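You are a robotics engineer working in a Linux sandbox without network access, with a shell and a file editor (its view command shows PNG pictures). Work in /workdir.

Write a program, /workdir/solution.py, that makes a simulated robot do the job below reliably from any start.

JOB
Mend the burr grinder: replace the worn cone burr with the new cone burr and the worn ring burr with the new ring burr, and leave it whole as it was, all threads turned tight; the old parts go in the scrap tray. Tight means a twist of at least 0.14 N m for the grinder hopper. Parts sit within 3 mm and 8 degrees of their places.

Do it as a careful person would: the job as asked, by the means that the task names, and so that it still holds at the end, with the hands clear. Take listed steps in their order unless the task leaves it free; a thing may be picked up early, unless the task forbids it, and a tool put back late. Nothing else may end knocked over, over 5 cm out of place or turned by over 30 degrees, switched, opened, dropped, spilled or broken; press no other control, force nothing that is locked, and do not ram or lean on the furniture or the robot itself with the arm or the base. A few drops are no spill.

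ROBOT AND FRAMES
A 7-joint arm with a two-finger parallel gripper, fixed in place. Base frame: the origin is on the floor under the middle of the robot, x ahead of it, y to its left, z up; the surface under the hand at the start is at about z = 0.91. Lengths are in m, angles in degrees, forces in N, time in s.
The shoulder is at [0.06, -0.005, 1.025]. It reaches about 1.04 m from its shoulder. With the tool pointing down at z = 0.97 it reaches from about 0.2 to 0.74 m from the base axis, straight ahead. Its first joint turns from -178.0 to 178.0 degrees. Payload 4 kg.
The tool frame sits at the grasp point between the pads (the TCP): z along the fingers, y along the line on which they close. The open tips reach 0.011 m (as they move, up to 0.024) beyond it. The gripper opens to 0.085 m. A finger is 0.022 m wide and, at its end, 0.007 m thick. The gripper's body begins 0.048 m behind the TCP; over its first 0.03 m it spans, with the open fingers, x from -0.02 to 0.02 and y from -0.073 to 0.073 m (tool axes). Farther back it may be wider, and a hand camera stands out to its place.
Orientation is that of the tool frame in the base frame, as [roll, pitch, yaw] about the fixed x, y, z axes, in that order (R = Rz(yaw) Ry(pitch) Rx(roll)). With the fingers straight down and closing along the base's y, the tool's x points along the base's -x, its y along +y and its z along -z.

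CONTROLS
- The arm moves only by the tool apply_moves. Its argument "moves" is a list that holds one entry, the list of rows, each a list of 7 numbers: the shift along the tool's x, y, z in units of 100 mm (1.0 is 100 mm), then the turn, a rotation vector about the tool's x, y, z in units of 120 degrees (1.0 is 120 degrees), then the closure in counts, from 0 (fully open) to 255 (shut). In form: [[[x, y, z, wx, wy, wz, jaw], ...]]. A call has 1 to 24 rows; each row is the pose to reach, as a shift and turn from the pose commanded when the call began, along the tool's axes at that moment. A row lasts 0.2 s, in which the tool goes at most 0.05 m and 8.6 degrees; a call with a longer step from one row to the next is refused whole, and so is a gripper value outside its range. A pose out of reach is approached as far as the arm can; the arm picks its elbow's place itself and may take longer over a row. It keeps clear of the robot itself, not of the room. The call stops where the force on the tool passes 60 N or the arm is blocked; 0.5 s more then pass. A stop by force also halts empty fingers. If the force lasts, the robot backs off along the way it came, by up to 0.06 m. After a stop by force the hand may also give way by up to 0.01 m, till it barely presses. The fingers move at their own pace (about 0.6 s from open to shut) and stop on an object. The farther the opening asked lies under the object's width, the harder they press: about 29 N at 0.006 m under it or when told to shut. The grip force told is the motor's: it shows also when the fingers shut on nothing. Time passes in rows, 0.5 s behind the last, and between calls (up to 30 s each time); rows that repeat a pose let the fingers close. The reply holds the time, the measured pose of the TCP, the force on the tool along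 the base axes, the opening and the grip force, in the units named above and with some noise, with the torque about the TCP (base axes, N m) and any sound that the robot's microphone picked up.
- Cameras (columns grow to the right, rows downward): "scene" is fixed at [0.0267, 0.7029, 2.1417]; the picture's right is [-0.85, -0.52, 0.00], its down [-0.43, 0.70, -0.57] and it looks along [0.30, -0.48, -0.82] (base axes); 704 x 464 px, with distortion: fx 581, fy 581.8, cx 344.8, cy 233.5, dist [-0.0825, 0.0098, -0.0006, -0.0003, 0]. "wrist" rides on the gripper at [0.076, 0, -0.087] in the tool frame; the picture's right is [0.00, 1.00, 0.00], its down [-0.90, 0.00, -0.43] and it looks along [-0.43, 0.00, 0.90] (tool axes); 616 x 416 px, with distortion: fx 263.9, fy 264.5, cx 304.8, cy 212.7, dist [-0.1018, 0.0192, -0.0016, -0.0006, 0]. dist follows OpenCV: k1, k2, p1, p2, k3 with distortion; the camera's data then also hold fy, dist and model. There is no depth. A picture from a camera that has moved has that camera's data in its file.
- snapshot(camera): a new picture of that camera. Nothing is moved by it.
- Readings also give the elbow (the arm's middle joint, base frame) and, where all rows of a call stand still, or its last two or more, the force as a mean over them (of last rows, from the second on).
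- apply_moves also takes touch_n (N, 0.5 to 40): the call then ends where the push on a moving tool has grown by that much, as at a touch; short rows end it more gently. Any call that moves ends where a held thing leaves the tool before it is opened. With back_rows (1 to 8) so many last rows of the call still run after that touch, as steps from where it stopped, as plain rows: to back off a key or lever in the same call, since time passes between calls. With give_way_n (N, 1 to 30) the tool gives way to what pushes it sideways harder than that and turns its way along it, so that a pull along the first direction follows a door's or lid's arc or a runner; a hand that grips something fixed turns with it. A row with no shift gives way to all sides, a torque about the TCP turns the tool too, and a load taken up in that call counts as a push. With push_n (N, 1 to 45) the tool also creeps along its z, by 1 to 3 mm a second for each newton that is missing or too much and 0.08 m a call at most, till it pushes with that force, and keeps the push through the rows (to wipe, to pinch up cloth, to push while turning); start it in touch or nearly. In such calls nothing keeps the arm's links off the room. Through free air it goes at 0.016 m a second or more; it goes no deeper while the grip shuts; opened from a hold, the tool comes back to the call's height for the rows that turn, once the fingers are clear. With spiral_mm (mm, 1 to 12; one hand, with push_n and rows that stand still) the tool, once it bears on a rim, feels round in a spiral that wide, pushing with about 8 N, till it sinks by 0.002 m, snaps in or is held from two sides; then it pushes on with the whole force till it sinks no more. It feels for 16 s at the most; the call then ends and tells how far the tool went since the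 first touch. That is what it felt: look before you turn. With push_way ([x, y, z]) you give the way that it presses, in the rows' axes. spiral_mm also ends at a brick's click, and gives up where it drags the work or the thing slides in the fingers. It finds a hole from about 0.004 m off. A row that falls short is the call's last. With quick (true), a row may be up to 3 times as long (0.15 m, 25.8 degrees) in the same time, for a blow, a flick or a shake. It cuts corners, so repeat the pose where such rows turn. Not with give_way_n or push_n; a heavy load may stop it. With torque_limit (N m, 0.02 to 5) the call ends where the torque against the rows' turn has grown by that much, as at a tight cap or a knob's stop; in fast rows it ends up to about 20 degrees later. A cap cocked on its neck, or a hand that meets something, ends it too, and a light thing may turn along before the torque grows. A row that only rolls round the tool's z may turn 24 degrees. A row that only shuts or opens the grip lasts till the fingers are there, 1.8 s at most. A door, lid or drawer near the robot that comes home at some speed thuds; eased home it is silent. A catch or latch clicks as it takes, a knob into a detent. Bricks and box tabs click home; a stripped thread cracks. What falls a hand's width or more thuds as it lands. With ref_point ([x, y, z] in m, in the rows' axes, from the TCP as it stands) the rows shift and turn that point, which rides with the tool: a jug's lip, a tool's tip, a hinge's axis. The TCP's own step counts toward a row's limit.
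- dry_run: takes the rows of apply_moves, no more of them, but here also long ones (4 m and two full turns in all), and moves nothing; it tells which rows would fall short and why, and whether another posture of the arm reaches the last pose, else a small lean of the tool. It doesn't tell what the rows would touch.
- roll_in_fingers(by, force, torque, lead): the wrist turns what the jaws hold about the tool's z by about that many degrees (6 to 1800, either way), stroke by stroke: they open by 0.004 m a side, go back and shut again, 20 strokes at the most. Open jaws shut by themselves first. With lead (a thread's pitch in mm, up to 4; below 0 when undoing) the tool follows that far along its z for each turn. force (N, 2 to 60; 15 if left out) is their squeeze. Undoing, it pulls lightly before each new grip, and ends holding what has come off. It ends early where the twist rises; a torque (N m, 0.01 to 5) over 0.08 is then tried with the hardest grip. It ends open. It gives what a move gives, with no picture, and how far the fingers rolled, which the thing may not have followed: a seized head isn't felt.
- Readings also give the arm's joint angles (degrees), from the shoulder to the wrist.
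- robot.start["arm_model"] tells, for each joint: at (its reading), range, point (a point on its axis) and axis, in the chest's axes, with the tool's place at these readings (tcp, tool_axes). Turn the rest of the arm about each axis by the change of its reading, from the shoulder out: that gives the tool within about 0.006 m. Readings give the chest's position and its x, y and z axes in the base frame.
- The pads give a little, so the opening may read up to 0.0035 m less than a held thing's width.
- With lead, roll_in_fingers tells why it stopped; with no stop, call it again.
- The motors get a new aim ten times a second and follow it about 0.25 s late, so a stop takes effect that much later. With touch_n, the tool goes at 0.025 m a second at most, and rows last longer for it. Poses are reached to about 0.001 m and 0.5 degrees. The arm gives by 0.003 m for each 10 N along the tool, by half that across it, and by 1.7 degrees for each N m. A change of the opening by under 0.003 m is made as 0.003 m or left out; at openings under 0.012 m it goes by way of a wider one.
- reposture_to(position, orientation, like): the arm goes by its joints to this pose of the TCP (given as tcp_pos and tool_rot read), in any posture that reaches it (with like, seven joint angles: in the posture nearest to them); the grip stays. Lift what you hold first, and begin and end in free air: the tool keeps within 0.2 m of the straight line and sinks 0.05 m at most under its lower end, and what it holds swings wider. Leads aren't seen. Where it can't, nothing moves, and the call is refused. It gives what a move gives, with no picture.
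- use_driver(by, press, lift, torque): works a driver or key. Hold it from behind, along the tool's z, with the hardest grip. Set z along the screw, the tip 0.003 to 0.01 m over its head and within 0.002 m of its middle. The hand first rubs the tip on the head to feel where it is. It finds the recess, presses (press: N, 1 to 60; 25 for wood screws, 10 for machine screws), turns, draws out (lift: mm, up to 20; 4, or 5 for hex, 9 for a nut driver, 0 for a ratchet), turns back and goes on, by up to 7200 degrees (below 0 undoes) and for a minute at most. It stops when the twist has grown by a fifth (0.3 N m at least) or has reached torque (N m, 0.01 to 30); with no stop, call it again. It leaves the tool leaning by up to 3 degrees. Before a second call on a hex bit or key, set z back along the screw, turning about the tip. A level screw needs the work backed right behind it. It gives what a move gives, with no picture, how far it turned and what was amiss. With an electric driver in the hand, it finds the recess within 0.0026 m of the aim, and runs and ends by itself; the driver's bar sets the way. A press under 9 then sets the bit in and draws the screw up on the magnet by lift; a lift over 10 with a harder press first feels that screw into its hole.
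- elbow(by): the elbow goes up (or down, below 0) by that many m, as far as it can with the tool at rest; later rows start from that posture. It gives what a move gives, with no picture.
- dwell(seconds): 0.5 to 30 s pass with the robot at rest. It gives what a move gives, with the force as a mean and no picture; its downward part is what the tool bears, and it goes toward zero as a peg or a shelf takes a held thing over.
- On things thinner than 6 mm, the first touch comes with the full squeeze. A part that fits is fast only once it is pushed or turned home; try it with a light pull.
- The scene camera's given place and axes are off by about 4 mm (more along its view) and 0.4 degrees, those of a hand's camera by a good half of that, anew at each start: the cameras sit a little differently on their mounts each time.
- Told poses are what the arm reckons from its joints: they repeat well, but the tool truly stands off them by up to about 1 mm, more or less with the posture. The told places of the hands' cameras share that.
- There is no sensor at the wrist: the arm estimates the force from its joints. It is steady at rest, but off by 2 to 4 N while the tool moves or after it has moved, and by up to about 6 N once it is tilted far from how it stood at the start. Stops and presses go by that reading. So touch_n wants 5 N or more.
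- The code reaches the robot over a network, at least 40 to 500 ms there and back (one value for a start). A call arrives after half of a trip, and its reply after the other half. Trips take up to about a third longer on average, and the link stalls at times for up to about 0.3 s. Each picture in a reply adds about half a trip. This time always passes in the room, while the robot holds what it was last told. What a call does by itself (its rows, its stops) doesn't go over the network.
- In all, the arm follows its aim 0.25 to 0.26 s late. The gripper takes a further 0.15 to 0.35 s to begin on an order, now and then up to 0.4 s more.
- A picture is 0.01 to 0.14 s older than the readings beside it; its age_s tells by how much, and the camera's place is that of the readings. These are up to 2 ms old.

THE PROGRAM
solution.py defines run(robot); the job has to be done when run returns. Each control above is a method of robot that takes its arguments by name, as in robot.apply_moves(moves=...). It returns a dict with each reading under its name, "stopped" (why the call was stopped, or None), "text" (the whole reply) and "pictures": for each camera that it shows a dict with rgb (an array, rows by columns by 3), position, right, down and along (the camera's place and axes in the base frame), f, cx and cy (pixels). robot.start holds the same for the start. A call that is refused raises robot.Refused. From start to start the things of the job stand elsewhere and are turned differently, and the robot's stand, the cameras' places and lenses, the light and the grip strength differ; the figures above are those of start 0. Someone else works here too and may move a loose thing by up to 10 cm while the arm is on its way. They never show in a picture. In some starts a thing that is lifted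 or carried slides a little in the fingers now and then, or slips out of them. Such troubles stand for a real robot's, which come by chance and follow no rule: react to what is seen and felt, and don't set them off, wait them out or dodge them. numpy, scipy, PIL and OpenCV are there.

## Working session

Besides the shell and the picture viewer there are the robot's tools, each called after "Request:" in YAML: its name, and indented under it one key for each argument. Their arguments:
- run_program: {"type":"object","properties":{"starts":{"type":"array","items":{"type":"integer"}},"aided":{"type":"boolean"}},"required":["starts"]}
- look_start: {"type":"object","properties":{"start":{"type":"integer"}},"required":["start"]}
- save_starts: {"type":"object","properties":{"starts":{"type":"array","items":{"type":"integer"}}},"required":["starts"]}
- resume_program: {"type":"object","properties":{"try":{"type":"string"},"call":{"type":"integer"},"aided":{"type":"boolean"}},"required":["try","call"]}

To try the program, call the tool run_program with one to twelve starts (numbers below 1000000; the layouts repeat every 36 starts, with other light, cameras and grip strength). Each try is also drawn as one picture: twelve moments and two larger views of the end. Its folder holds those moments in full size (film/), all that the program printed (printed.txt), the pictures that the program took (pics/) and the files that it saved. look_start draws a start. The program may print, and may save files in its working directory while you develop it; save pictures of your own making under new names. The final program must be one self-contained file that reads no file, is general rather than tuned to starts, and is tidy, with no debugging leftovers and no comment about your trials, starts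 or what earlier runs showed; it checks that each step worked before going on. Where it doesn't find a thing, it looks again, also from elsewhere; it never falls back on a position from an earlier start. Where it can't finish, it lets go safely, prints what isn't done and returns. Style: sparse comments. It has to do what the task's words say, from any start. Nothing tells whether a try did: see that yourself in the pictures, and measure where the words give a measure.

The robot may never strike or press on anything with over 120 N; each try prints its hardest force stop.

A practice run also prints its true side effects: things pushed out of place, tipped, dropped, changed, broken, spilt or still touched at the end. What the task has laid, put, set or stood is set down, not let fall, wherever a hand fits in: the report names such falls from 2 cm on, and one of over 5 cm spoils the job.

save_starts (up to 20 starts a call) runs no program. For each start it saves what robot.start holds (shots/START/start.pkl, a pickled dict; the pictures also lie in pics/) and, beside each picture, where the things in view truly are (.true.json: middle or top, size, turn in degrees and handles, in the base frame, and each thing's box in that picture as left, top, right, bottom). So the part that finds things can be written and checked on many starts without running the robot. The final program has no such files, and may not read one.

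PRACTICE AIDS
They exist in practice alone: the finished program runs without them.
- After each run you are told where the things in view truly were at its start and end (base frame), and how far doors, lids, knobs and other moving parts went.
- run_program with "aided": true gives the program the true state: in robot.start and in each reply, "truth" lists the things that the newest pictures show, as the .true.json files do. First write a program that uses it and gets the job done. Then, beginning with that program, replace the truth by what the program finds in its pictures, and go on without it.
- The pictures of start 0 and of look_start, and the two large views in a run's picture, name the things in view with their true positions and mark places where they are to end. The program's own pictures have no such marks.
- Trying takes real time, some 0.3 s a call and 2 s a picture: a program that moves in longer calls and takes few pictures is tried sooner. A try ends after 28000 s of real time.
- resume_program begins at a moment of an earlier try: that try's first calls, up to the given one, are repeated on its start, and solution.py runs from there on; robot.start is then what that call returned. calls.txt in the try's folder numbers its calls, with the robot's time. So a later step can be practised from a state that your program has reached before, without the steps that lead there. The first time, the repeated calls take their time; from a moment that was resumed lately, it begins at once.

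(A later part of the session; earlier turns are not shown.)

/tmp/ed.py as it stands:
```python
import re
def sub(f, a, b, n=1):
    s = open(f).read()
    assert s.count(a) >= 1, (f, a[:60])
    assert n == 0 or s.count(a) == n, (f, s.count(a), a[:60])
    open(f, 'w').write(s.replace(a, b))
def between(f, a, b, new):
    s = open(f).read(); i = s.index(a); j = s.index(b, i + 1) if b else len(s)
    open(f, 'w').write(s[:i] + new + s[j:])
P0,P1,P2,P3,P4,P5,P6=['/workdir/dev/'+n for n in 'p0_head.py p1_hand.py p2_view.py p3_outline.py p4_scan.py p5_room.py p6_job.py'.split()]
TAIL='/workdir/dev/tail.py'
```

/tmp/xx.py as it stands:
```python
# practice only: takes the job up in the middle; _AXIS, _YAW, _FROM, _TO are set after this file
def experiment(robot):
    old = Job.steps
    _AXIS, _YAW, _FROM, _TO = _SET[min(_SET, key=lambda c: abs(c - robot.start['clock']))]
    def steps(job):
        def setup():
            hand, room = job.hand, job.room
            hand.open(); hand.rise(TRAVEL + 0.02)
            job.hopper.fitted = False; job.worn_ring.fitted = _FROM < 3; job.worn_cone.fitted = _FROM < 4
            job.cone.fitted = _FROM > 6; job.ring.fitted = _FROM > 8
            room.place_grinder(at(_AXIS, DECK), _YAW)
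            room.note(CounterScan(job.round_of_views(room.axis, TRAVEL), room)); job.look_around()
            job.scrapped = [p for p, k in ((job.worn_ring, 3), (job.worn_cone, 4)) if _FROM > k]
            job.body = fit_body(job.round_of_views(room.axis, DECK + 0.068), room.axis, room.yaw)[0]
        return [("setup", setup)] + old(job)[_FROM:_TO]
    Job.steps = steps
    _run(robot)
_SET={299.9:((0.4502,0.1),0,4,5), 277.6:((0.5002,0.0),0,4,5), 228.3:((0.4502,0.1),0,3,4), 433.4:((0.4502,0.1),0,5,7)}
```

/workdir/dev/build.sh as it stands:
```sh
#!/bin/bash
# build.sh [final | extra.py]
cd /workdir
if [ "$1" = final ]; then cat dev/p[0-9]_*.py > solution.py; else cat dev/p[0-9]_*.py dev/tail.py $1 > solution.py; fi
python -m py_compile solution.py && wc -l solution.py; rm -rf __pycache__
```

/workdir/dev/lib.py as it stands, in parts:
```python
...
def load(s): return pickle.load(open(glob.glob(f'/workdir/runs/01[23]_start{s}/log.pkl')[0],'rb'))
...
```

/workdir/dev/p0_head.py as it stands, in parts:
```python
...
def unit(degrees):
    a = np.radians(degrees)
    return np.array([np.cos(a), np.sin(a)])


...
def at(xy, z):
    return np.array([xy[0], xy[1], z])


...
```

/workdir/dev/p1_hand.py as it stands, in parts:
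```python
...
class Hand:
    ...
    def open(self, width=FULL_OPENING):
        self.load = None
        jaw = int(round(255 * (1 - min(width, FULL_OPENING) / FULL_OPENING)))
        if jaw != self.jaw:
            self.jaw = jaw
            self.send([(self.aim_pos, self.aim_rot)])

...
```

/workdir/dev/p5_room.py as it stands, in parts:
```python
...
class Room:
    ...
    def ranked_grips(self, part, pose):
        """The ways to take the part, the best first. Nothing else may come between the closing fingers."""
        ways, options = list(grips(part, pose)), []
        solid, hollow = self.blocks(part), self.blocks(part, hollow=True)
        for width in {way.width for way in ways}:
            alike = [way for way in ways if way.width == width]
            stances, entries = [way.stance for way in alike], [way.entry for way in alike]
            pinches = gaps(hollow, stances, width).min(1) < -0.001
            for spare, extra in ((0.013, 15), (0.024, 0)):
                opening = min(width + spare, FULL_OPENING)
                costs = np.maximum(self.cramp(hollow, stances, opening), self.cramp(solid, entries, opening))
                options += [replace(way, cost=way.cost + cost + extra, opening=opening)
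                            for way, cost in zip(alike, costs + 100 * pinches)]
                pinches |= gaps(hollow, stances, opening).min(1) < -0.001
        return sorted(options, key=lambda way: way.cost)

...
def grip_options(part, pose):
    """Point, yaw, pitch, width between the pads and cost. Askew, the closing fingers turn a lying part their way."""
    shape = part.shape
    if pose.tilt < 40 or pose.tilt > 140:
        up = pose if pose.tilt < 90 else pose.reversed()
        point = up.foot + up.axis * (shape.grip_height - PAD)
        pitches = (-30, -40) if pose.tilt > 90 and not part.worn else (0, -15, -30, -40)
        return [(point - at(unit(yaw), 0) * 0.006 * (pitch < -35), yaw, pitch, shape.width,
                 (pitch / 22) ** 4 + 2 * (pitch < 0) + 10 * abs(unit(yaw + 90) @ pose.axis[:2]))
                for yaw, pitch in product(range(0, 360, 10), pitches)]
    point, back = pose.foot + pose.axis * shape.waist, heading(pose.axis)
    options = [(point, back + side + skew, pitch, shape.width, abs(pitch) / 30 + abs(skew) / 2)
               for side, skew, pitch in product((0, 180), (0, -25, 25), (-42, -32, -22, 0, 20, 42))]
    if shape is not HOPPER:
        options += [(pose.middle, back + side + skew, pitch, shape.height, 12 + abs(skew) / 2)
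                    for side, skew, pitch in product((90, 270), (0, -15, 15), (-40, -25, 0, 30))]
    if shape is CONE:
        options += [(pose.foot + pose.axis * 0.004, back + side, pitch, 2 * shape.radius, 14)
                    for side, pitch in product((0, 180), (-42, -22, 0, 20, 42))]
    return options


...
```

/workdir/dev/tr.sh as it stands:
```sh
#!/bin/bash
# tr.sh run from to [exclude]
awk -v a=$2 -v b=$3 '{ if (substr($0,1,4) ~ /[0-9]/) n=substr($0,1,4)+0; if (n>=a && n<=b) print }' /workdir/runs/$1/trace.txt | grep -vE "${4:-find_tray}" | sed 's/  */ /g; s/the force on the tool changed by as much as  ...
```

```bash
cd /workdir; dev/tr.sh 038_start94 60 181 'find_tray|cross:|press|elbow' 200 | head -50; echo; dev/tr.sh 039_start88 42 150 'find_tray|elbow' 170 | head -70
```

```text
 64 561.0 survey: at G[-112.6, 46.9] z1170 
 hopper [386.8, 5.3, 944.2] tilt 180>-180 sc 1.74 err [1.8, -3.7, -4.8] true tilt 180 yaw 18.0
 new cone burr [337.4, 146.2, 920.3] tilt 97>-31 sc 0.74 err [0.4, -0.8, 0.3] true tilt 98 yaw -30.0
 73 584.4 survey: at G[-112.9, 46.6] z1105 
 new cone burr [337.1, 146.8, 920.1] tilt 97>-28 sc 0.79 err [0.1, -0.2, 0.1] true tilt 98 yaw -30.0
 73 584.4 take new cone burr
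 81 613.3 take: G[-135.9, 59.1] z936.2 twist 120 tilt [0, 42] w27.7 lean 0.0 load [-5.8, 0.0, 12.6]
 81 613.3 set_aside
 83 617.0 . {} row 3: the held thing left the tool; the commanded pose is now t [313.8, 159.9, 991.4] 
 83 617.0 recover
 85 620.6 fit_burr new cone burr 
 85 620.6 find new cone burr
 95 636.2 survey: at G[-136.7, 60.0] z1105 
 new ring burr [274.5, 341.9, 923.0] tilt 0>0 sc 1.80 steady err [-0.5, -0.1, 0.0] true tilt 0 yaw -25.0
 hopper [383.6, 1.3, 939.7] tilt 180>-180 sc 1.62 err [-1.4, -7.7, -9.3] true tilt 180 yaw 18.0
 new cone burr [333.2, 146.4, 920.4] tilt 96>-26 sc 0.84 err [0.2, -0.6, 0.4] true tilt 98 yaw -23.0
 95 636.2 take new cone burr
 104 665.6 take: G[-137.1, 55.7] z937.4 twist 122 tilt [0, 20] w28.1 lean 0.0 load [-4.7, 0.0, 13.8]
 104 665.6 set_aside
 109 678.3 . {'touch_n': 6} row 9:  [267.9, 187.8, 937.4] 
 109 678.3 lower: True G[-182.3, 87.8] z937.4 twist 223 tilt [0, 20] w28.1 miss 0.1
 111 680.9 set_aside: G[-183.6, 69.2] z989.1 twist 226 tilt [0, 20] w44.6
 111 680.9 find new cone burr
 121 696.9 survey: at G[-180.3, 110.1] z1105 
 new ring burr [274.6, 342.0, 923.0] tilt 0>0 sc 1.82 steady err [-0.4, 0.0, 0.0] true tilt 0 yaw -25.0
 new cone burr [272.6, 208.9, 920.1] tilt 98>95 sc 0.95 err [3.6, -0.1, 0.1] true tilt 98 yaw 88.0
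 121 696.9 take new cone burr
 129 723.3 take: G[-179.2, 127.8] z938.6 twist 228 tilt [0, -32] w14.0 lean 0.0 load [-26.5, 0.0, 34.5]
 129 723.3 set_aside
 131 725.2 . {} row 3: the held thing left the tool; the commanded pose is now t [270.7, 227.0, 992.8] 
 131 725.2 recover
 133 728.8 fit_burr new cone burr 
 133 728.8 find new cone burr
 143 745.2 survey: at G[-179.6, 126.8] z1105 
 new ring burr [274.7, 341.7, 923.0] tilt 0>0 sc 1.82 steady err [-0.3, -0.3, 0.0] true tilt 0 yaw -25.0
 new cone burr [267.8, 187.5, 932.0] tilt 0>0 sc 0.94 steady err [-0.2, 0.5, 0.0] true tilt 0 yaw -72.0
 151 763.9 survey: at G[-182.3, 87.6] z1106 
 new ring burr [274.6, 341.9, 923.0] tilt 0>0 sc 1.81 steady err [-0.4, -0.1, 0.0] true tilt 0 yaw -25.0
 new cone burr [268.4, 186.4, 932.0] tilt 0>0 sc 0.99 steady err [0.4, -0.6, 0.0] true tilt 0 yaw -72.0
 151 763.9 take new cone burr
 159 786.2 take: G[-181.3, 86.4] z960.0 twist 178 tilt [0, 0] w14.0 lean 0.0 load [-0.3, 0.0, 50.0]
 167 796.8 . {'touch_n': 5} row 6:  [449.8, 100.3, 1126.1] 
 168 796.8 onto_seat: G[-0.4, 0.3] z1126.1 twist 270  w14.0 h 16.1 true: off [0.5, 0.0] h 16.0 tilt 0 yaw -8.0
 171 804.1 work_in: None G[-0.2, 0.2] z1109.6 twist 246  w14.0 h -0.4
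 179 816.7 . {'touch_n': 6} row 8:  [449.8, 100.2, 1127.7] 
 181 817.8 feel_for: -0.3 new cone burr [450.2, 100.0, 1081.7] tilt 0>0 sc 0.00 steady err [0.2, 0.0, -0.3] true tilt 0 yaw -30.0

 42 392.0 cross: G[-90.0, 190.9] z1169.7 twist 45  w85.1 wall 146 j1 45 j3 2
 49 401.7 survey: at G[-90.2, 189.9] z1170 
 new ring burr [444.8, 292.1, 926.0] tilt 0>0 sc 1.81 err [0.8, 2.1, -0.0] true tilt 8 yaw 31.0
 hopper [336.2, 311.1, 950.3] tilt 0>0 sc 1.70 err [0.2, 0.1, 1.3] true tilt 0 yaw 125.0
 new cone burr [323.2, 220.0, 933.8] tilt 10>-170 sc 0.95 err [-0.8, 0.0, -1.2] true tilt 14 yaw -105.0
 50 413.3 cross: G[-0.4, -0.6] z1170.2 twist 315  w85.1 wall 181 j1 -8 j3 -30
 57 422.9 survey: at G[-0.4, 0.5] z1170 
 new ring burr [443.9, 296.3, 918.4] tilt 0>0 sc 1.77 err [-0.1, 6.3, -7.6] true tilt 8 yaw 31.0
 worn cone burr [434.7, -97.5, 924.5] tilt 98>57 sc 1.45 err [0.7, -0.5, 0.5] true tilt 98 yaw 153.0
 new cone burr [321.4, 220.8, 934.2] tilt 6>-147 sc 1.11 err [-2.6, 0.8, -0.8] true tilt 14 yaw -105.0
 58 441.2 cross: G[-15.8, -197.6] z1170.1 twist 45  w85.1 wall 136 j1 2 j3 22
 66 452.1 survey: at G[-15.8, -197.5] z1105 
 worn cone burr [434.0, -96.8, 924.1] tilt 98>57 sc 1.31 err [0.0, 0.2, 0.1] true tilt 98 yaw 153.0
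 66 452.1 take worn cone burr
 69 468.3 cross: G[-16.2, -196.9] z1105.0 twist 176  w57.2 wall 129 j1 -9 j3 7
 72 474.6 . {'touch_n': 7} row 4:  [434.5, -96.7, 957.6] 
 73 475.5 !! Mishap in take: the hand met something beside the worn cone burr
 73 475.5 recover
 74 477.9 put_in_tray worn cone burr
 74 477.9 find worn cone burr
 76 483.6 cross: G[-16.2, -197.1] z1169.9 twist 45  w85.1 wall 137 j1 2 j3 22
 84 494.5 survey: at G[-16.1, -196.9] z1105 
 worn cone burr [434.2, -96.7, 924.1] tilt 98>56 sc 1.30 err [0.2, 0.3, 0.1] true tilt 98 yaw 153.0
 84 494.5 find worn ring burr
 85 504.8 cross: G[-58.4, -176.7] z1105.1 twist 315  w85.1 wall 172 j1 -21 j3 -9
 92 514.5 survey: at G[-57.9, -177.2] z1105 
 worn ring burr [391.7, -77.1, 927.0] tilt 0>0 sc 1.80 steady err [0.7, -0.1, 0.0] true tilt 0 yaw 148.0
 worn cone burr [434.5, -96.7, 924.1] tilt 98>57 sc 1.31 err [0.5, 0.3, 0.1] true tilt 98 yaw 153.0
 92 514.5 take worn ring burr
 95 529.0 cross: G[-58.1, -177.1] z1104.9 twist 133  w68.4 wall 141 j1 -12 j3 2
 100 537.4 take: G[-57.8, -177.4] z948.0 twist 133 tilt [0, 0] w43.6 lean 0.0 load [-0.6, 0.0, 34.0]
 100 537.4 set_aside
 103 541.0 cross: G[-216.5, -298.6] z1002.7 twist 180  w43.6 wall 28 j1 -30 j3 18
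 105 545.2 . {'touch_n': 6} row 9:  [234.6, -198.6, 943.9] 
 105 545.2 lower: True G[-215.6, -298.6] z943.9 twist 180  w43.6 miss -0.1
 107 547.6 set_aside: G[-215.6, -298.8] z999.3 twist 180  w59.9
 107 547.6 find worn cone burr
 110 554.1 cross: G[-15.6, -196.2] z1105.1 twist 45  w84.8 wall 137 j1 -11 j3 5
 117 563.8 survey: at G[-16.4, -197.1] z1105 
 worn ring burr [232.0, -199.0, 923.0] tilt 0>0 sc 1.82 steady err [-2.0, -1.0, 0.0] true tilt 0 yaw 160.0
 worn cone burr [433.6, -96.6, 924.5] tilt 99>58 sc 1.36 err [-0.4, 0.4, 0.5] true tilt 98 yaw 153.0
 117 563.8 take worn cone burr
 121 584.9 cross: G[-9.9, -187.0] z1105.2 twist 95  w38.3 wall 121 j1 -12 j3 2
 125 597.2 !! MOVED scrap tray [0.395, -0.106, 0.924] -94.0 -> [0.388, -0.106, 0.924] -94.0
 125 597.2 take: G[-10.0, -186.3] z939.7 twist 95 tilt [0, 0] w20.0 lean 0.0 load [32.7, 0.0, 11.2]
 126 598.5 !! MOVED scrap tray [0.388, -0.106, 0.924] -94.0 -> [0.388, -0.106, 0.979] -94.0
 127 603.5 !! MOVED scrap tray [0.388, -0.106, 0.979] -94.0 -> [0.473, -0.088, 0.979] 61.0
 128 606.5 !! MOVED scrap tray [0.473, -0.088, 0.979] 61.0 -> [0.438, -0.05, 0.98] 125.0
 129 607.3 !! MOVED scrap tray [0.438, -0.05, 0.98] 125.0 -> [0.432, -0.04, 0.98] 128.0
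 129 607.3 !! MOVED burr grinder [0.437, 0.1, 0.994] -90.0 -> [0.433, 0.111, 0.994] -96.0
 129 607.3 cross: G[-47.1, -184.2] z995.1 twist 341  w28.8 wall 164 j1 -49 j3 -44
 130 608.7 !! MOVED scrap tray [0.432, -0.04, 0.98] 128.0 -> [0.406, -0.027, 0.975] 156.0
 130 608.7 . {'touch_n': 7} row 2:  [404.8, -83.8, 990.8] 
 130 608.7 !! Mishap in put_in_tray: the hand met something on its way down
 130 608.7 recover
 130 608.7 set_aside
 132 616.1 !! MOVED scrap tray [0.407, -0.027, 0.975] 155.0 -> [0.5, -0.219, 0.975] 1.0
 132 616.1 !! MOVED grinder leaflet [0.635, -0.004, 1.043] -89.0 -> [0.662, -0.009, 1.043] -85.0
 133 617.9 !! MOVED scrap tray [0.5, -0.219, 0.975] 1.0 -> [0.512, -0.233, 0.973] -6.0
 134 618.8 !! MOVED scrap tray [0.512, -0.233, 0.973] -6.0 -> [0.51, -0.237, 0.973] -2.0
 135 620.1 !! MOVED scrap tray [0.51, -0.237, 0.973] -2.0 -> [0.513, -0.226, 0.971] -12.0
 135 620.1 . {} row 1: the arm was blocked; the commanded pose is now the measur [499.4, -165.1, 991.4] 
 135 620.1 !! Mishap in cross: stopped in row 1: the arm was blocked; the commanded pose is now the measured one
 135 620.1 recover
 136 621.3 !! MOVED scrap tray [0.513, -0.226, 0.971] -12.0 -> [0.503, -0.219, 1.021] -19.0
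 136 621.3 !! Mishap in recover: a part slipped out of the fingers
 136 621.3 recover
 137 622.5 !! MOVED scrap tray [0.503, -0.219, 1.021] -19.0 -> [0.498, -0.188, 0.924] -5.0
 140 628.2 cross: G[-60.1, 14.2] z1220.3 twist 157  w28.4 wall 206 j1 6 j3 -15
 142 631.0 plain_posture: [18.5, 14.3, -0.7, 55.7, 0.2, 110.0, 0.3]
```

```bash
cd /workdir; export OMP_NUM_THREADS=1 OPENBLAS_NUM_THREADS=1; cat > /tmp/e.py <<'E'
exec(open('/tmp/ed.py').read())
sub(P5,'zip(alike, costs + 100 * pinches)]','zip(alike, costs + 1000 * pinches)]')
sub(P5,'''        options += [(pose.middle, back + side + skew, pitch, shape.height, 12 + abs(skew) / 2)
                    for side, skew, pitch in product((90, 270), (0, -15, 15), (-40, -25, 0, 30))]
''','''        options += [(pose.middle + at(unit(back + side), 0) * shift, back + side + skew, pitch, shape.height,
                     12 + abs(skew) / 2 + 1000 * abs(shift))
                    for side, skew, pitch, shift in product((90, 270), (0, -15, 15), (-40, -25, 0, 30), (0, -0.007, 0.007))]
''')
E
python /tmp/e.py; python dev/grip.py 030_88:126:wc; python - <<'E'
import pickle,numpy as np
R=pickle.load(open('/workdir/runs/038_start94/rec.pkl','rb'))
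for i in (80,81,82,83,103,104,105,106,128,129,130,131):
    n,kw,r=R[i]
    if 'tcp_pos' in r: print(i,n,r['clock'],r['tcp_pos'],r['grip_width'],r['finger_force'],r['contact_force'],[ (t['centre'],t['tilt']) for t in r.get('truth') or [] if t['name']=='new cone burr'],{k:r[k] for k in r if 'sound' in k})
E
cat /tmp/slips.py
```

```text
030_88:126:wc G [ -19. -196.] axis 58 yaw 0.5 axis [0.45 0.1 ] {'scrap tray': ([0.395, -0.106, 0.924], [0.14, 0.12, 0.028], -94.0), 'grinder leaflet': ([0.635, -0.004, 1.043], [0.42, 0.193, 0.265], -89.0)}
   cost 30 G[ -31. -190.] z941 twist 177 tilt (0, 30) lean 0 w44 open 68  gap 4.6 block 9 sphere 8
   cost 30 G[ -25. -192.] z938 twist 177 tilt (0, 0) lean 0 w44 open 68  gap 4.3 block 9 sphere 8
   cost 44 G[ -25. -192.] z938 twist 177 tilt (0, 0) lean 0 w44 open 57  gap 5.5 block 9 sphere 8
   cost 44 G[ -31. -190.] z941 twist 177 tilt (0, 30) lean 0 w44 open 57  gap 4.5 block 9 sphere 8
   cost 48 G[ -20. -194.] z941 twist 177 tilt (0, -25) lean 0 w44 open 57  gap 2.7 block 9 sphere 12
   cost 51 G[ -20. -194.] z941 twist 177 tilt (0, -25) lean 0 w44 open 68  gap 0.7 block 9 sphere 9
80 apply_moves 611.4 [0.3144, 0.1589, 0.9359] 0.0479 0.1 [0.2, 0.1, -2.2] [([0.337, 0.147, 0.92], 98)] {}
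81 apply_moves 613.3 [0.3143, 0.1591, 0.9362] 0.0277 43.2 [0.2, 0.3, -2.3] [([0.337, 0.146, 0.92], 98)] {}
83 apply_moves 617.0 [0.3138, 0.1599, 0.9914] 0.0 34.4 [2.0, 1.4, -2.1] [([0.333, 0.147, 0.92], 98)] {}
103 apply_moves 663.9 [0.3131, 0.1555, 0.9372] 0.0479 0.0 [-0.2, -0.5, -1.1] [([0.333, 0.147, 0.92], 98)] {}
104 apply_moves 665.6 [0.3131, 0.1557, 0.9374] 0.0281 43.2 [-0.1, -0.6, -0.6] [([0.333, 0.147, 0.92], 98)] {}
106 apply_moves 669.3 [0.3126, 0.156, 0.9927] 0.0281 42.7 [1.1, 1.0, -2.7] [([0.333, 0.148, 0.975], 98)] {}
128 apply_moves 721.9 [0.2709, 0.2274, 0.9376] 0.0382 0.0 [1.7, -1.1, -1.4] [([0.269, 0.209, 0.92], 98)] {}
129 apply_moves 723.3 [0.271, 0.2278, 0.9386] 0.014 42.7 [0.7, -0.7, 1.4] [([0.273, 0.205, 0.92], 98)] {}
131 apply_moves 725.2 [0.2707, 0.227, 0.9928] 0.0 33.3 [0.3, -0.3, -1.6] [([0.268, 0.187, 0.932], 0)] {}
import glob,re,pickle,sys,numpy as np
for f in sorted(glob.glob('/workdir/runs/0[12]*/trace.txt')+glob.glob('/workdir/runs/0[3-9]*/trace.txt')):
    if sys.argv[1:] and f.split('/')[3][:3] not in sys.argv[1:]: continue
    L=open(f).read().split('\n')
    for i,l in enumerate(L):
        if 'slipped' in l and '!!' in l:
            tk=[x for x in L[:i] if re.search(r'take (new|worn|hopper)|unscrew',x)][-1]
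            t0=[x for x in L[:i] if re.search(r' take:|roll_in',x)][-1]
            name='grinder hopper' if 'unscrew' in tk or 'hopper' in tk else ' '.join(tk.split()[3:6])
            k=int(l[:4]); R=pickle.load(open(f.replace('trace.txt','rec.pkl'),'rb'))
            g=[t for r in R for t in r[2].get('truth') or [] if t['name']=='burr grinder' and 'size' in t]
            if not g: continue
            g=g[-1]; a=np.radians(g['yaw']+90); A=np.array([[np.cos(a),-np.sin(a)],[np.sin(a),np.cos(a)]]); ax=np.array(g['centre'][:2])+0.0125*A[:,0]
            t=[t for r in R[k+1:] for t in r[2].get('truth') or [] if t['name']==name and 'size' in t]
            G=lambda p:np.round((np.array(p[:2])-ax)@A*1000).astype(int).tolist()
            print(f.split('/')[3],name,'dt %.1f'%(float(l[5:12])-float(t0[5:12])),'hand',G(R[k][2]['tcp_pos']),R[k][2]['tcp_pos'][2],'->',(G(t[0]['centre']),t[0]['centre'][2],t[0]['tilt']) if t else None)
```

```bash
cd /workdir; cat > /tmp/x.py <<'E'
_SEED,_BIAS,_FLIP,_SKIP = 4,1.0,0.0,[]
_DROPS={'hopper':1,'worn ring burr':1,'worn cone burr':1,'new cone burr':2,'new ring burr':1}
E
cat dev/x_drop.py /tmp/x.py > /tmp/xx.py; dev/build.sh /tmp/xx.py
```

```text
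2030 solution.py
```

Request:
run_program:
  starts: [228,231,234,237,240,243,246,249]
  aided: true

```text
start 228: the program ran to its end; ended at 1421 s after 639 calls; force stops 0; side effects: none; picture: runs/040_start228/film.png
truly, at the start (base frame, m): new cone burr middle [0.564, 0.108, 0.936], turned -70.0 degrees; new ring burr middle [0.603, 0.23, 0.923], turned -33.0 degrees; grinder hopper middle [0.55, -0.05, 1.099], turned -90.0 degrees; scrap tray top [0.46, -0.224, 0.914], turned -79.0 degrees; burr grinder middle [0.538, -0.05, 0.994], turned -90.0 degrees; spares pad middle [0.527, 0.147, 0.912], turned -114.0 degrees; grinder leaflet middle [0.772, -0.035, 1.043], turned -94.0 degrees; scrap tray middle [0.46, -0.224, 0.924], turned -79.0 degrees
truly, at the end (base frame, m): new cone burr middle [0.55, -0.05, 1.082], turned 31.0 degrees; new ring burr middle [0.55, -0.05, 1.073], turned -91.0 degrees; grinder hopper middle [0.55, -0.05, 1.099], turned -122.0 degrees; worn cone burr middle [0.469, -0.252, 0.936], turned -151.0 degrees; worn ring burr middle [0.457, -0.188, 0.927], turned -142.0 degrees; scrap tray top [0.46, -0.225, 0.914], turned -79.0 degrees; burr grinder middle [0.538, -0.05, 0.994], turned -90.0 degrees; grinder leaflet middle [0.772, -0.035, 1.043], turned -94.0 degrees; scrap tray middle [0.46, -0.225, 0.924], turned -79.0 degrees; spares pad middle [0.527, 0.147, 0.912], turned -114.0 degrees
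truly, parts that move: tap spout turns from 0 (shut) to 60 (open) degrees: 0 at the start, 0 to 0 on the way, 0 at the end; tap lever turns from 0 (shut) to 40 (open) degrees: 0 at the start, 0 to 0 on the way, 0 at the end
The grinder is mended.
639 calls !! Mishap in take: the new cone burr is no longer where it was seen|!! Mishap in cross: a part slipped out of the fingers

start 231: the program ran to its end; ended at 1310 s after 570 calls; force stops 0; side effects: worn cone was dropped, not set down; worn ring was dropped, not set down; grinder hopper was dropped, not set down; picture: runs/040_start231/film.png
truly, at the start (base frame, m): new cone burr middle [0.297, 0.366, 0.932], turned -167.0 degrees; new ring burr middle [0.222, 0.275, 0.923], turned 50.0 degrees; grinder hopper middle [0.424, 0.354, 1.099], turned -45.0 degrees; scrap tray top [0.455, 0.151, 0.914], turned -36.0 degrees; scrap tray middle [0.455, 0.151, 0.924], turned -36.0 degrees; burr grinder middle [0.415, 0.345, 0.994], turned -45.0 degrees; grinder leaflet middle [0.552, 0.504, 1.043], turned -42.0 degrees
truly, at the end (base frame, m): new cone burr middle [0.424, 0.353, 1.082], turned -105.0 degrees; new ring burr middle [0.425, 0.353, 1.073], turned 135.0 degrees; grinder hopper middle [0.424, 0.354, 1.099], turned -35.0 degrees; worn cone burr middle [0.474, 0.133, 0.924], turned -38.0 degrees; worn ring burr middle [0.422, 0.17, 0.936], turned -36.0 degrees; scrap tray top [0.453, 0.146, 0.914], turned -36.0 degrees; burr grinder middle [0.415, 0.345, 0.994], turned -45.0 degrees; grinder leaflet middle [0.552, 0.504, 1.043], turned -42.0 degrees; scrap tray middle [0.453, 0.146, 0.924], turned -36.0 degrees; spares pad middle [0.233, 0.446, 0.912], turned -45.0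 degrees
truly, parts that move: sink unit cupboard door turns from 0 (shut) to 94 (open) degrees: 0 at the start, 0 to 0 on the way, 0 at the end
The grinder is mended.
570 calls !! MOVED scrap tray [0.455, 0.151, 0.924] -36.0 -> [0.453, 0.148, 0.924] -36.0

start 234: the program ran to its end; ended at 1181 s after 509 calls; force stops 0; side effects: none; picture: runs/040_start234/film.png
truly, at the start (base frame, m): new cone burr middle [0.259, 0.163, 0.932], turned 61.0 degrees; new ring burr middle [0.468, 0.338, 0.923], turned 98.0 degrees; grinder hopper middle [0.45, 0.05, 1.099], turned -90.0 degrees; scrap tray top [0.4, -0.127, 0.914], turned -70.0 degrees; scrap tray middle [0.4, -0.127, 0.924], turned -70.0 degrees; burr grinder middle [0.438, 0.05, 0.994], turned -90.0 degrees; grinder leaflet middle [0.657, 0.085, 1.043], turned -83.0 degrees
truly, at the end (base frame, m): new cone burr middle [0.45, 0.05, 1.082], turned 151.0 degrees; new ring burr middle [0.449, 0.05, 1.073], turned 89.0 degrees; grinder hopper middle [0.45, 0.05, 1.099], turned -166.0 degrees; worn cone burr middle [0.383, -0.104, 0.936], turned 96.0 degrees; worn ring burr middle [0.407, -0.161, 0.936], turned -155.0 degrees; scrap tray top [0.396, -0.131, 0.914], turned -69.0 degrees; burr grinder middle [0.437, 0.05, 0.994], turned -90.0 degrees; grinder leaflet middle [0.669, 0.089, 1.043], turned -81.0 degrees; scrap tray middle [0.396, -0.131, 0.924], turned -69.0 degrees; spares pad middle [0.38, 0.25, 0.912], turned -90.0 degrees
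truly, parts that move: tap spout turns from 0 (shut) to 60 (open) degrees: 0 at the start, 0 to 0 on the way, 0 at the end; tap lever turns from 0 (shut) to 40 (open) degrees: 0 at the start, 0 to 0 on the way, 0 at the end
The grinder is mended.
509 calls !! MOVED scrap tray [0.4, -0.127, 0.924] -70.0 -> [0.396, -0.131, 0.924] -69.0|!! MOVED grinder leaflet [0.657, 0.085, 1.043] -83.0 -> [0.669, 0.089, 1.043] -81.0

start 237: the program ran to its end; ended at 1502 s after 624 calls; force stops 0; side effects: none; picture: runs/040_start237/film.png
truly, at the start (base frame, m): new cone burr middle [0.346, 0.242, 0.935], turned -20.0 degrees; new ring burr middle [0.381, 0.075, 0.923], turned 101.0 degrees; grinder hopper middle [0.5, -0.05, 1.099], turned -90.0 degrees; worn cone burr middle [0.5, -0.05, 1.082], turned -90.0 degrees; worn ring burr middle [0.5, -0.05, 1.073], turned -90.0 degrees; scrap tray top [0.472, -0.245, 0.914], turned -81.0 degrees; burr grinder middle [0.488, -0.05, 0.994], turned -90.0 degrees; spares pad middle [0.411, 0.181, 0.912], turned -98.0 degrees; scrap tray middle [0.472, -0.245, 0.924], turned -81.0 degrees; grinder leaflet middle [0.707, -0.148, 1.043], turned -83.0 degrees
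truly, at the end (base frame, m): new cone burr middle [0.5, -0.05, 1.082], turned 91.0 degrees; new ring burr middle [0.5, -0.05, 1.073], turned 88.0 degrees; grinder hopper middle [0.5, -0.05, 1.099], turned -91.0 degrees; worn cone burr middle [0.48, -0.229, 0.924], turned -48.0 degrees; worn ring burr middle [0.476, -0.275, 0.936], turned -166.0 degrees; scrap tray top [0.471, -0.251, 0.914], turned -81.0 degrees; burr grinder middle [0.488, -0.05, 0.994], turned -90.0 degrees; grinder leaflet middle [0.707, -0.148, 1.043], turned -83.0 degrees; scrap tray middle [0.471, -0.251, 0.924], turned -81.0 degrees; spares pad middle [0.411, 0.181, 0.912], turned -98.0 degrees
truly, parts that move: tap lever turns from 0 (shut) to 40 (open) degrees: 0 at the start, 0 to 0 on the way, 0 at the end; tap spout turns from 0 (shut) to 60 (open) degrees: 0 at the start, 0 to 0 on the way, 0 at the end; sink unit cupboard door turns from 0 (shut) to 94 (open) degrees: 0 at the start, 0 to 0 on the way, 0 at the end
The grinder is mended.
624 calls !! MOVED scrap tray [0.472, -0.245, 0.924] -81.0 -> [0.47, -0.245, 0.924] -81.0|!! MOVED scrap tray [0.47, -0.245, 0.924] -81.0 -> [0.471, -0.251, 0.924] -81.0|!! Mishap in take: the new cone burr is no longer where it was seen

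start 240: the program ran to its end; ended at 1903 s after 829 calls; force stops 0; side effects: none; picture: runs/040_start240/film.png
truly, at the start (base frame, m): new cone burr middle [0.328, 0.22, 0.932], turned 31.0 degrees; new ring burr middle [0.583, 0.356, 0.923], turned -1.0 degrees; grinder hopper middle [0.5, 0.1, 1.099], turned -90.0 degrees; scrap tray top [0.46, -0.085, 0.914], turned -76.0 degrees; scrap tray middle [0.46, -0.085, 0.924], turned -76.0 degrees; burr grinder middle [0.488, 0.1, 0.994], turned -90.0 degrees; grinder leaflet middle [0.71, 0.087, 1.043], turned -92.0 degrees
truly, at the end (base frame, m): new cone burr middle [0.5, 0.1, 1.082], turned 91.0 degrees; new ring burr middle [0.5, 0.1, 1.073], turned 89.0 degrees; grinder hopper middle [0.5, 0.1, 1.099], turned 116.0 degrees; worn cone burr middle [0.476, -0.107, 0.924], turned -171.0 degrees; worn ring burr middle [0.454, -0.056, 0.927], turned 115.0 degrees; scrap tray top [0.46, -0.085, 0.914], turned -76.0 degrees; burr grinder middle [0.487, 0.1, 0.994], turned -90.0 degrees; grinder leaflet middle [0.729, 0.091, 1.043], turned -90.0 degrees; scrap tray middle [0.46, -0.085, 0.924], turned -76.0 degrees; spares pad middle [0.43, 0.3, 0.912], turned -90.0 degrees
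truly, parts that move: tap spout turns from 0 (shut) to 60 (open) degrees: 0 at the start, 0 to 0 on the way, 0 at the end; tap lever turns from 0 (shut) to 40 (open) degrees: 0 at the start, 0 to 0 on the way, 0 at the end
The grinder is mended.
829 calls !! Mishap in take: the hand met something beside the worn cone burr|!! MOVED grinder leaflet [0.711, 0.087, 1.043] -92.0 -> [0.716, 0.087, 1.043] -92.0|!! Mishap in take: the hand met something on its way down|!! Mishap in take: the hand met something on its way down|!! Mishap in take: the hand met something on its way down|!! MOVED grinder leaflet [0.716, 0.087, 1.043] -92.0 -> [0.718, 0.088, 1.043] -92.0|!! Mishap in take: the hand met something beside the worn cone burr|!! MOVED grinder leafl

start 243: the program ran to its end; ended at 1120 s after 526 calls; force stops 0; side effects: none; picture: runs/040_start243/film.png
truly, at the start (base frame, m): new cone burr middle [0.244, 0.181, 0.932], turned -29.0 degrees; new ring burr middle [0.527, 0.341, 0.923], turned -139.0 degrees; grinder hopper middle [0.45, 0.1, 1.099], turned -90.0 degrees; scrap tray top [0.415, -0.083, 0.914], turned -70.0 degrees; scrap tray middle [0.415, -0.083, 0.924], turned -70.0 degrees; burr grinder middle [0.438, 0.1, 0.994], turned -90.0 degrees; grinder leaflet middle [0.657, 0.042, 1.043], turned -86.0 degrees
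truly, at the end (base frame, m): new cone burr middle [0.45, 0.1, 1.082], turned 90.0 degrees; new ring burr middle [0.45, 0.1, 1.073], turned 91.0 degrees; grinder hopper middle [0.45, 0.1, 1.099], turned 118.0 degrees; worn cone burr middle [0.403, -0.053, 0.936], turned -164.0 degrees; worn ring burr middle [0.426, -0.112, 0.927], turned -137.0 degrees; scrap tray top [0.414, -0.083, 0.914], turned -70.0 degrees; burr grinder middle [0.438, 0.1, 0.994], turned -90.0 degrees; grinder leaflet middle [0.657, 0.042, 1.043], turned -86.0 degrees; scrap tray middle [0.414, -0.083, 0.924], turned -70.0 degrees; spares pad middle [0.38, 0.3, 0.912], turned -90.0 degrees
truly, parts that move: tap lever turns from 0 (shut) to 40 (open) degrees: 0 at the start, 0 to 0 on the way, 0 at the end; tap spout turns from 0 (shut) to 60 (open) degrees: 0 at the start, 0 to 0 on the way, 0 at the end
The grinder is mended.
526 calls

start 246: the program ran to its end; ended at 1329 s after 639 calls; force stops 0; side effects: none; picture: runs/040_start246/film.png
truly, at the start (base frame, m): new cone burr middle [0.493, 0.329, 0.932], turned -87.0 degrees; new ring burr middle [0.309, 0.153, 0.923], turned -131.0 degrees; grinder hopper middle [0.45, 0.05, 1.099], turned -90.0 degrees; worn cone burr middle [0.45, 0.05, 1.082], turned -90.0 degrees; worn ring burr middle [0.45, 0.05, 1.073], turned -90.0 degrees; scrap tray top [0.392, -0.118, 0.914], turned -85.0 degrees; burr grinder middle [0.438, 0.05, 0.994], turned -90.0 degrees; grinder leaflet middle [0.669, 0.072, 1.043], turned -85.0 degrees; spares pad middle [0.38, 0.25, 0.912], turned -90.0 degrees; scrap tray middle [0.392, -0.118, 0.924], turned -85.0 degrees
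truly, at the end (base frame, m): new cone burr middle [0.45, 0.05, 1.082], turned -30.0 degrees; new ring burr middle [0.45, 0.05, 1.073], turned 89.0 degrees; grinder hopper middle [0.45, 0.05, 1.099], turned -157.0 degrees; worn cone burr middle [0.391, -0.086, 0.936], turned -159.0 degrees; worn ring burr middle [0.398, -0.148, 0.927], turned 57.0 degrees; scrap tray top [0.393, -0.118, 0.914], turned -85.0 degrees; burr grinder middle [0.438, 0.05, 0.994], turned -90.0 degrees; grinder leaflet middle [0.669, 0.072, 1.043], turned -85.0 degrees; scrap tray middle [0.393, -0.118, 0.924], turned -85.0 degrees; spares pad middle [0.38, 0.25, 0.912], turned -90.0 degrees
truly, parts that move: tap spout turns from 0 (shut) to 60 (open) degrees: 0 at the start, 0 to 0 on the way, 0 at the end; tap lever turns from 0 (shut) to 40 (open) degrees: 0 at the start, 0 to 0 on the way, 0 at the end
The grinder is mended.
639 calls !! Mishap in take: the new cone burr is no longer where it was seen|!! Mishap in take: the new ring burr is no longer where it was seen|!! Mishap in set_aside: there is no room to put the new ring burr down

start 249: the program ran to its end; ended at 1731 s after 782 calls; force stops 0; side effects: grinder hopper on the floor; worn cone was dropped, not set down; picture: runs/040_start249/film.png
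truly, at the start (base frame, m): new cone burr middle [0.285, 0.157, 0.932], turned -168.0 degrees; new ring burr middle [0.578, 0.173, 0.923], turned 121.0 degrees; grinder hopper middle [0.5, 0.0, 1.099], turned -90.0 degrees; scrap tray top [0.523, -0.169, 0.914], turned -84.0 degrees; burr grinder middle [0.488, 0.0, 0.994], turned -90.0 degrees; spares pad middle [0.43, 0.2, 0.912], turned -90.0 degrees; scrap tray middle [0.523, -0.169, 0.924], turned -84.0 degrees; grinder leaflet middle [0.731, -0.058, 1.043], turned -91.0 degrees
truly, at the end (base frame, m): new cone burr middle [0.5, 0.0, 1.082], turned 90.0 degrees; new ring burr middle [0.5, 0.001, 1.073], turned 87.0 degrees; grinder hopper middle [0.068, -0.302, 0.03], turned -70.0 degrees; worn ring burr middle [0.527, -0.196, 0.927], turned -13.0 degrees; spares pad middle [0.43, 0.2, 0.912], turned -90.0 degrees; burr grinder middle [0.487, 0.0, 0.994], turned -90.0 degrees
truly, parts that move: tap spout turns from 0 (shut) to 60 (open) degrees: 0 at the start, 0 to 0 on the way, 0 at the end; tap lever turns from 0 (shut) to 40 (open) degrees: 0 at the start, 0 to 0 on the way, 0 at the end
Stopped because the hopper is not in sight. Not done: screw on the hopper.
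782 calls !! MOVED grinder leaflet [0.731, -0.058, 1.043] -91.0 -> [0.738, -0.058, 1.043] -92.0|!! Lost in find: the hopper is not in sight|!! Lost in find: the hopper is not in sight
```

```bash
cd /workdir && ls && wc -l dev/p*.py && cat dev/build.sh && dev/build.sh final && wc -l solution.py && awk 'length>120' solution.py | wc -l && ls runs 2>/dev/null | tail -5; ls -d */ | head -30
```

```text
dev
pics
runs
shots
solution.py
start0
summ.py
summ.txt
v
   69 dev/p0_head.py
  292 dev/p1_hand.py
  146 dev/p2_view.py
  142 dev/p3_outline.py
  364 dev/p4_scan.py
  320 dev/p5_room.py
  558 dev/p6_job.py
 1891 total
#!/bin/bash
# build.sh [final | extra.py]
cd /workdir
if [ "$1" = final ]; then cat dev/p[0-9]_*.py > solution.py; else cat dev/p[0-9]_*.py dev/tail.py $1 > solution.py; fi
python -m py_compile solution.py && wc -l solution.py; rm -rf __pycache__
1891 solution.py
1891 solution.py
11
040_start237
040_start240
040_start243
040_start246
040_start249
dev/
pics/
runs/
shots/
start0/
v/
```

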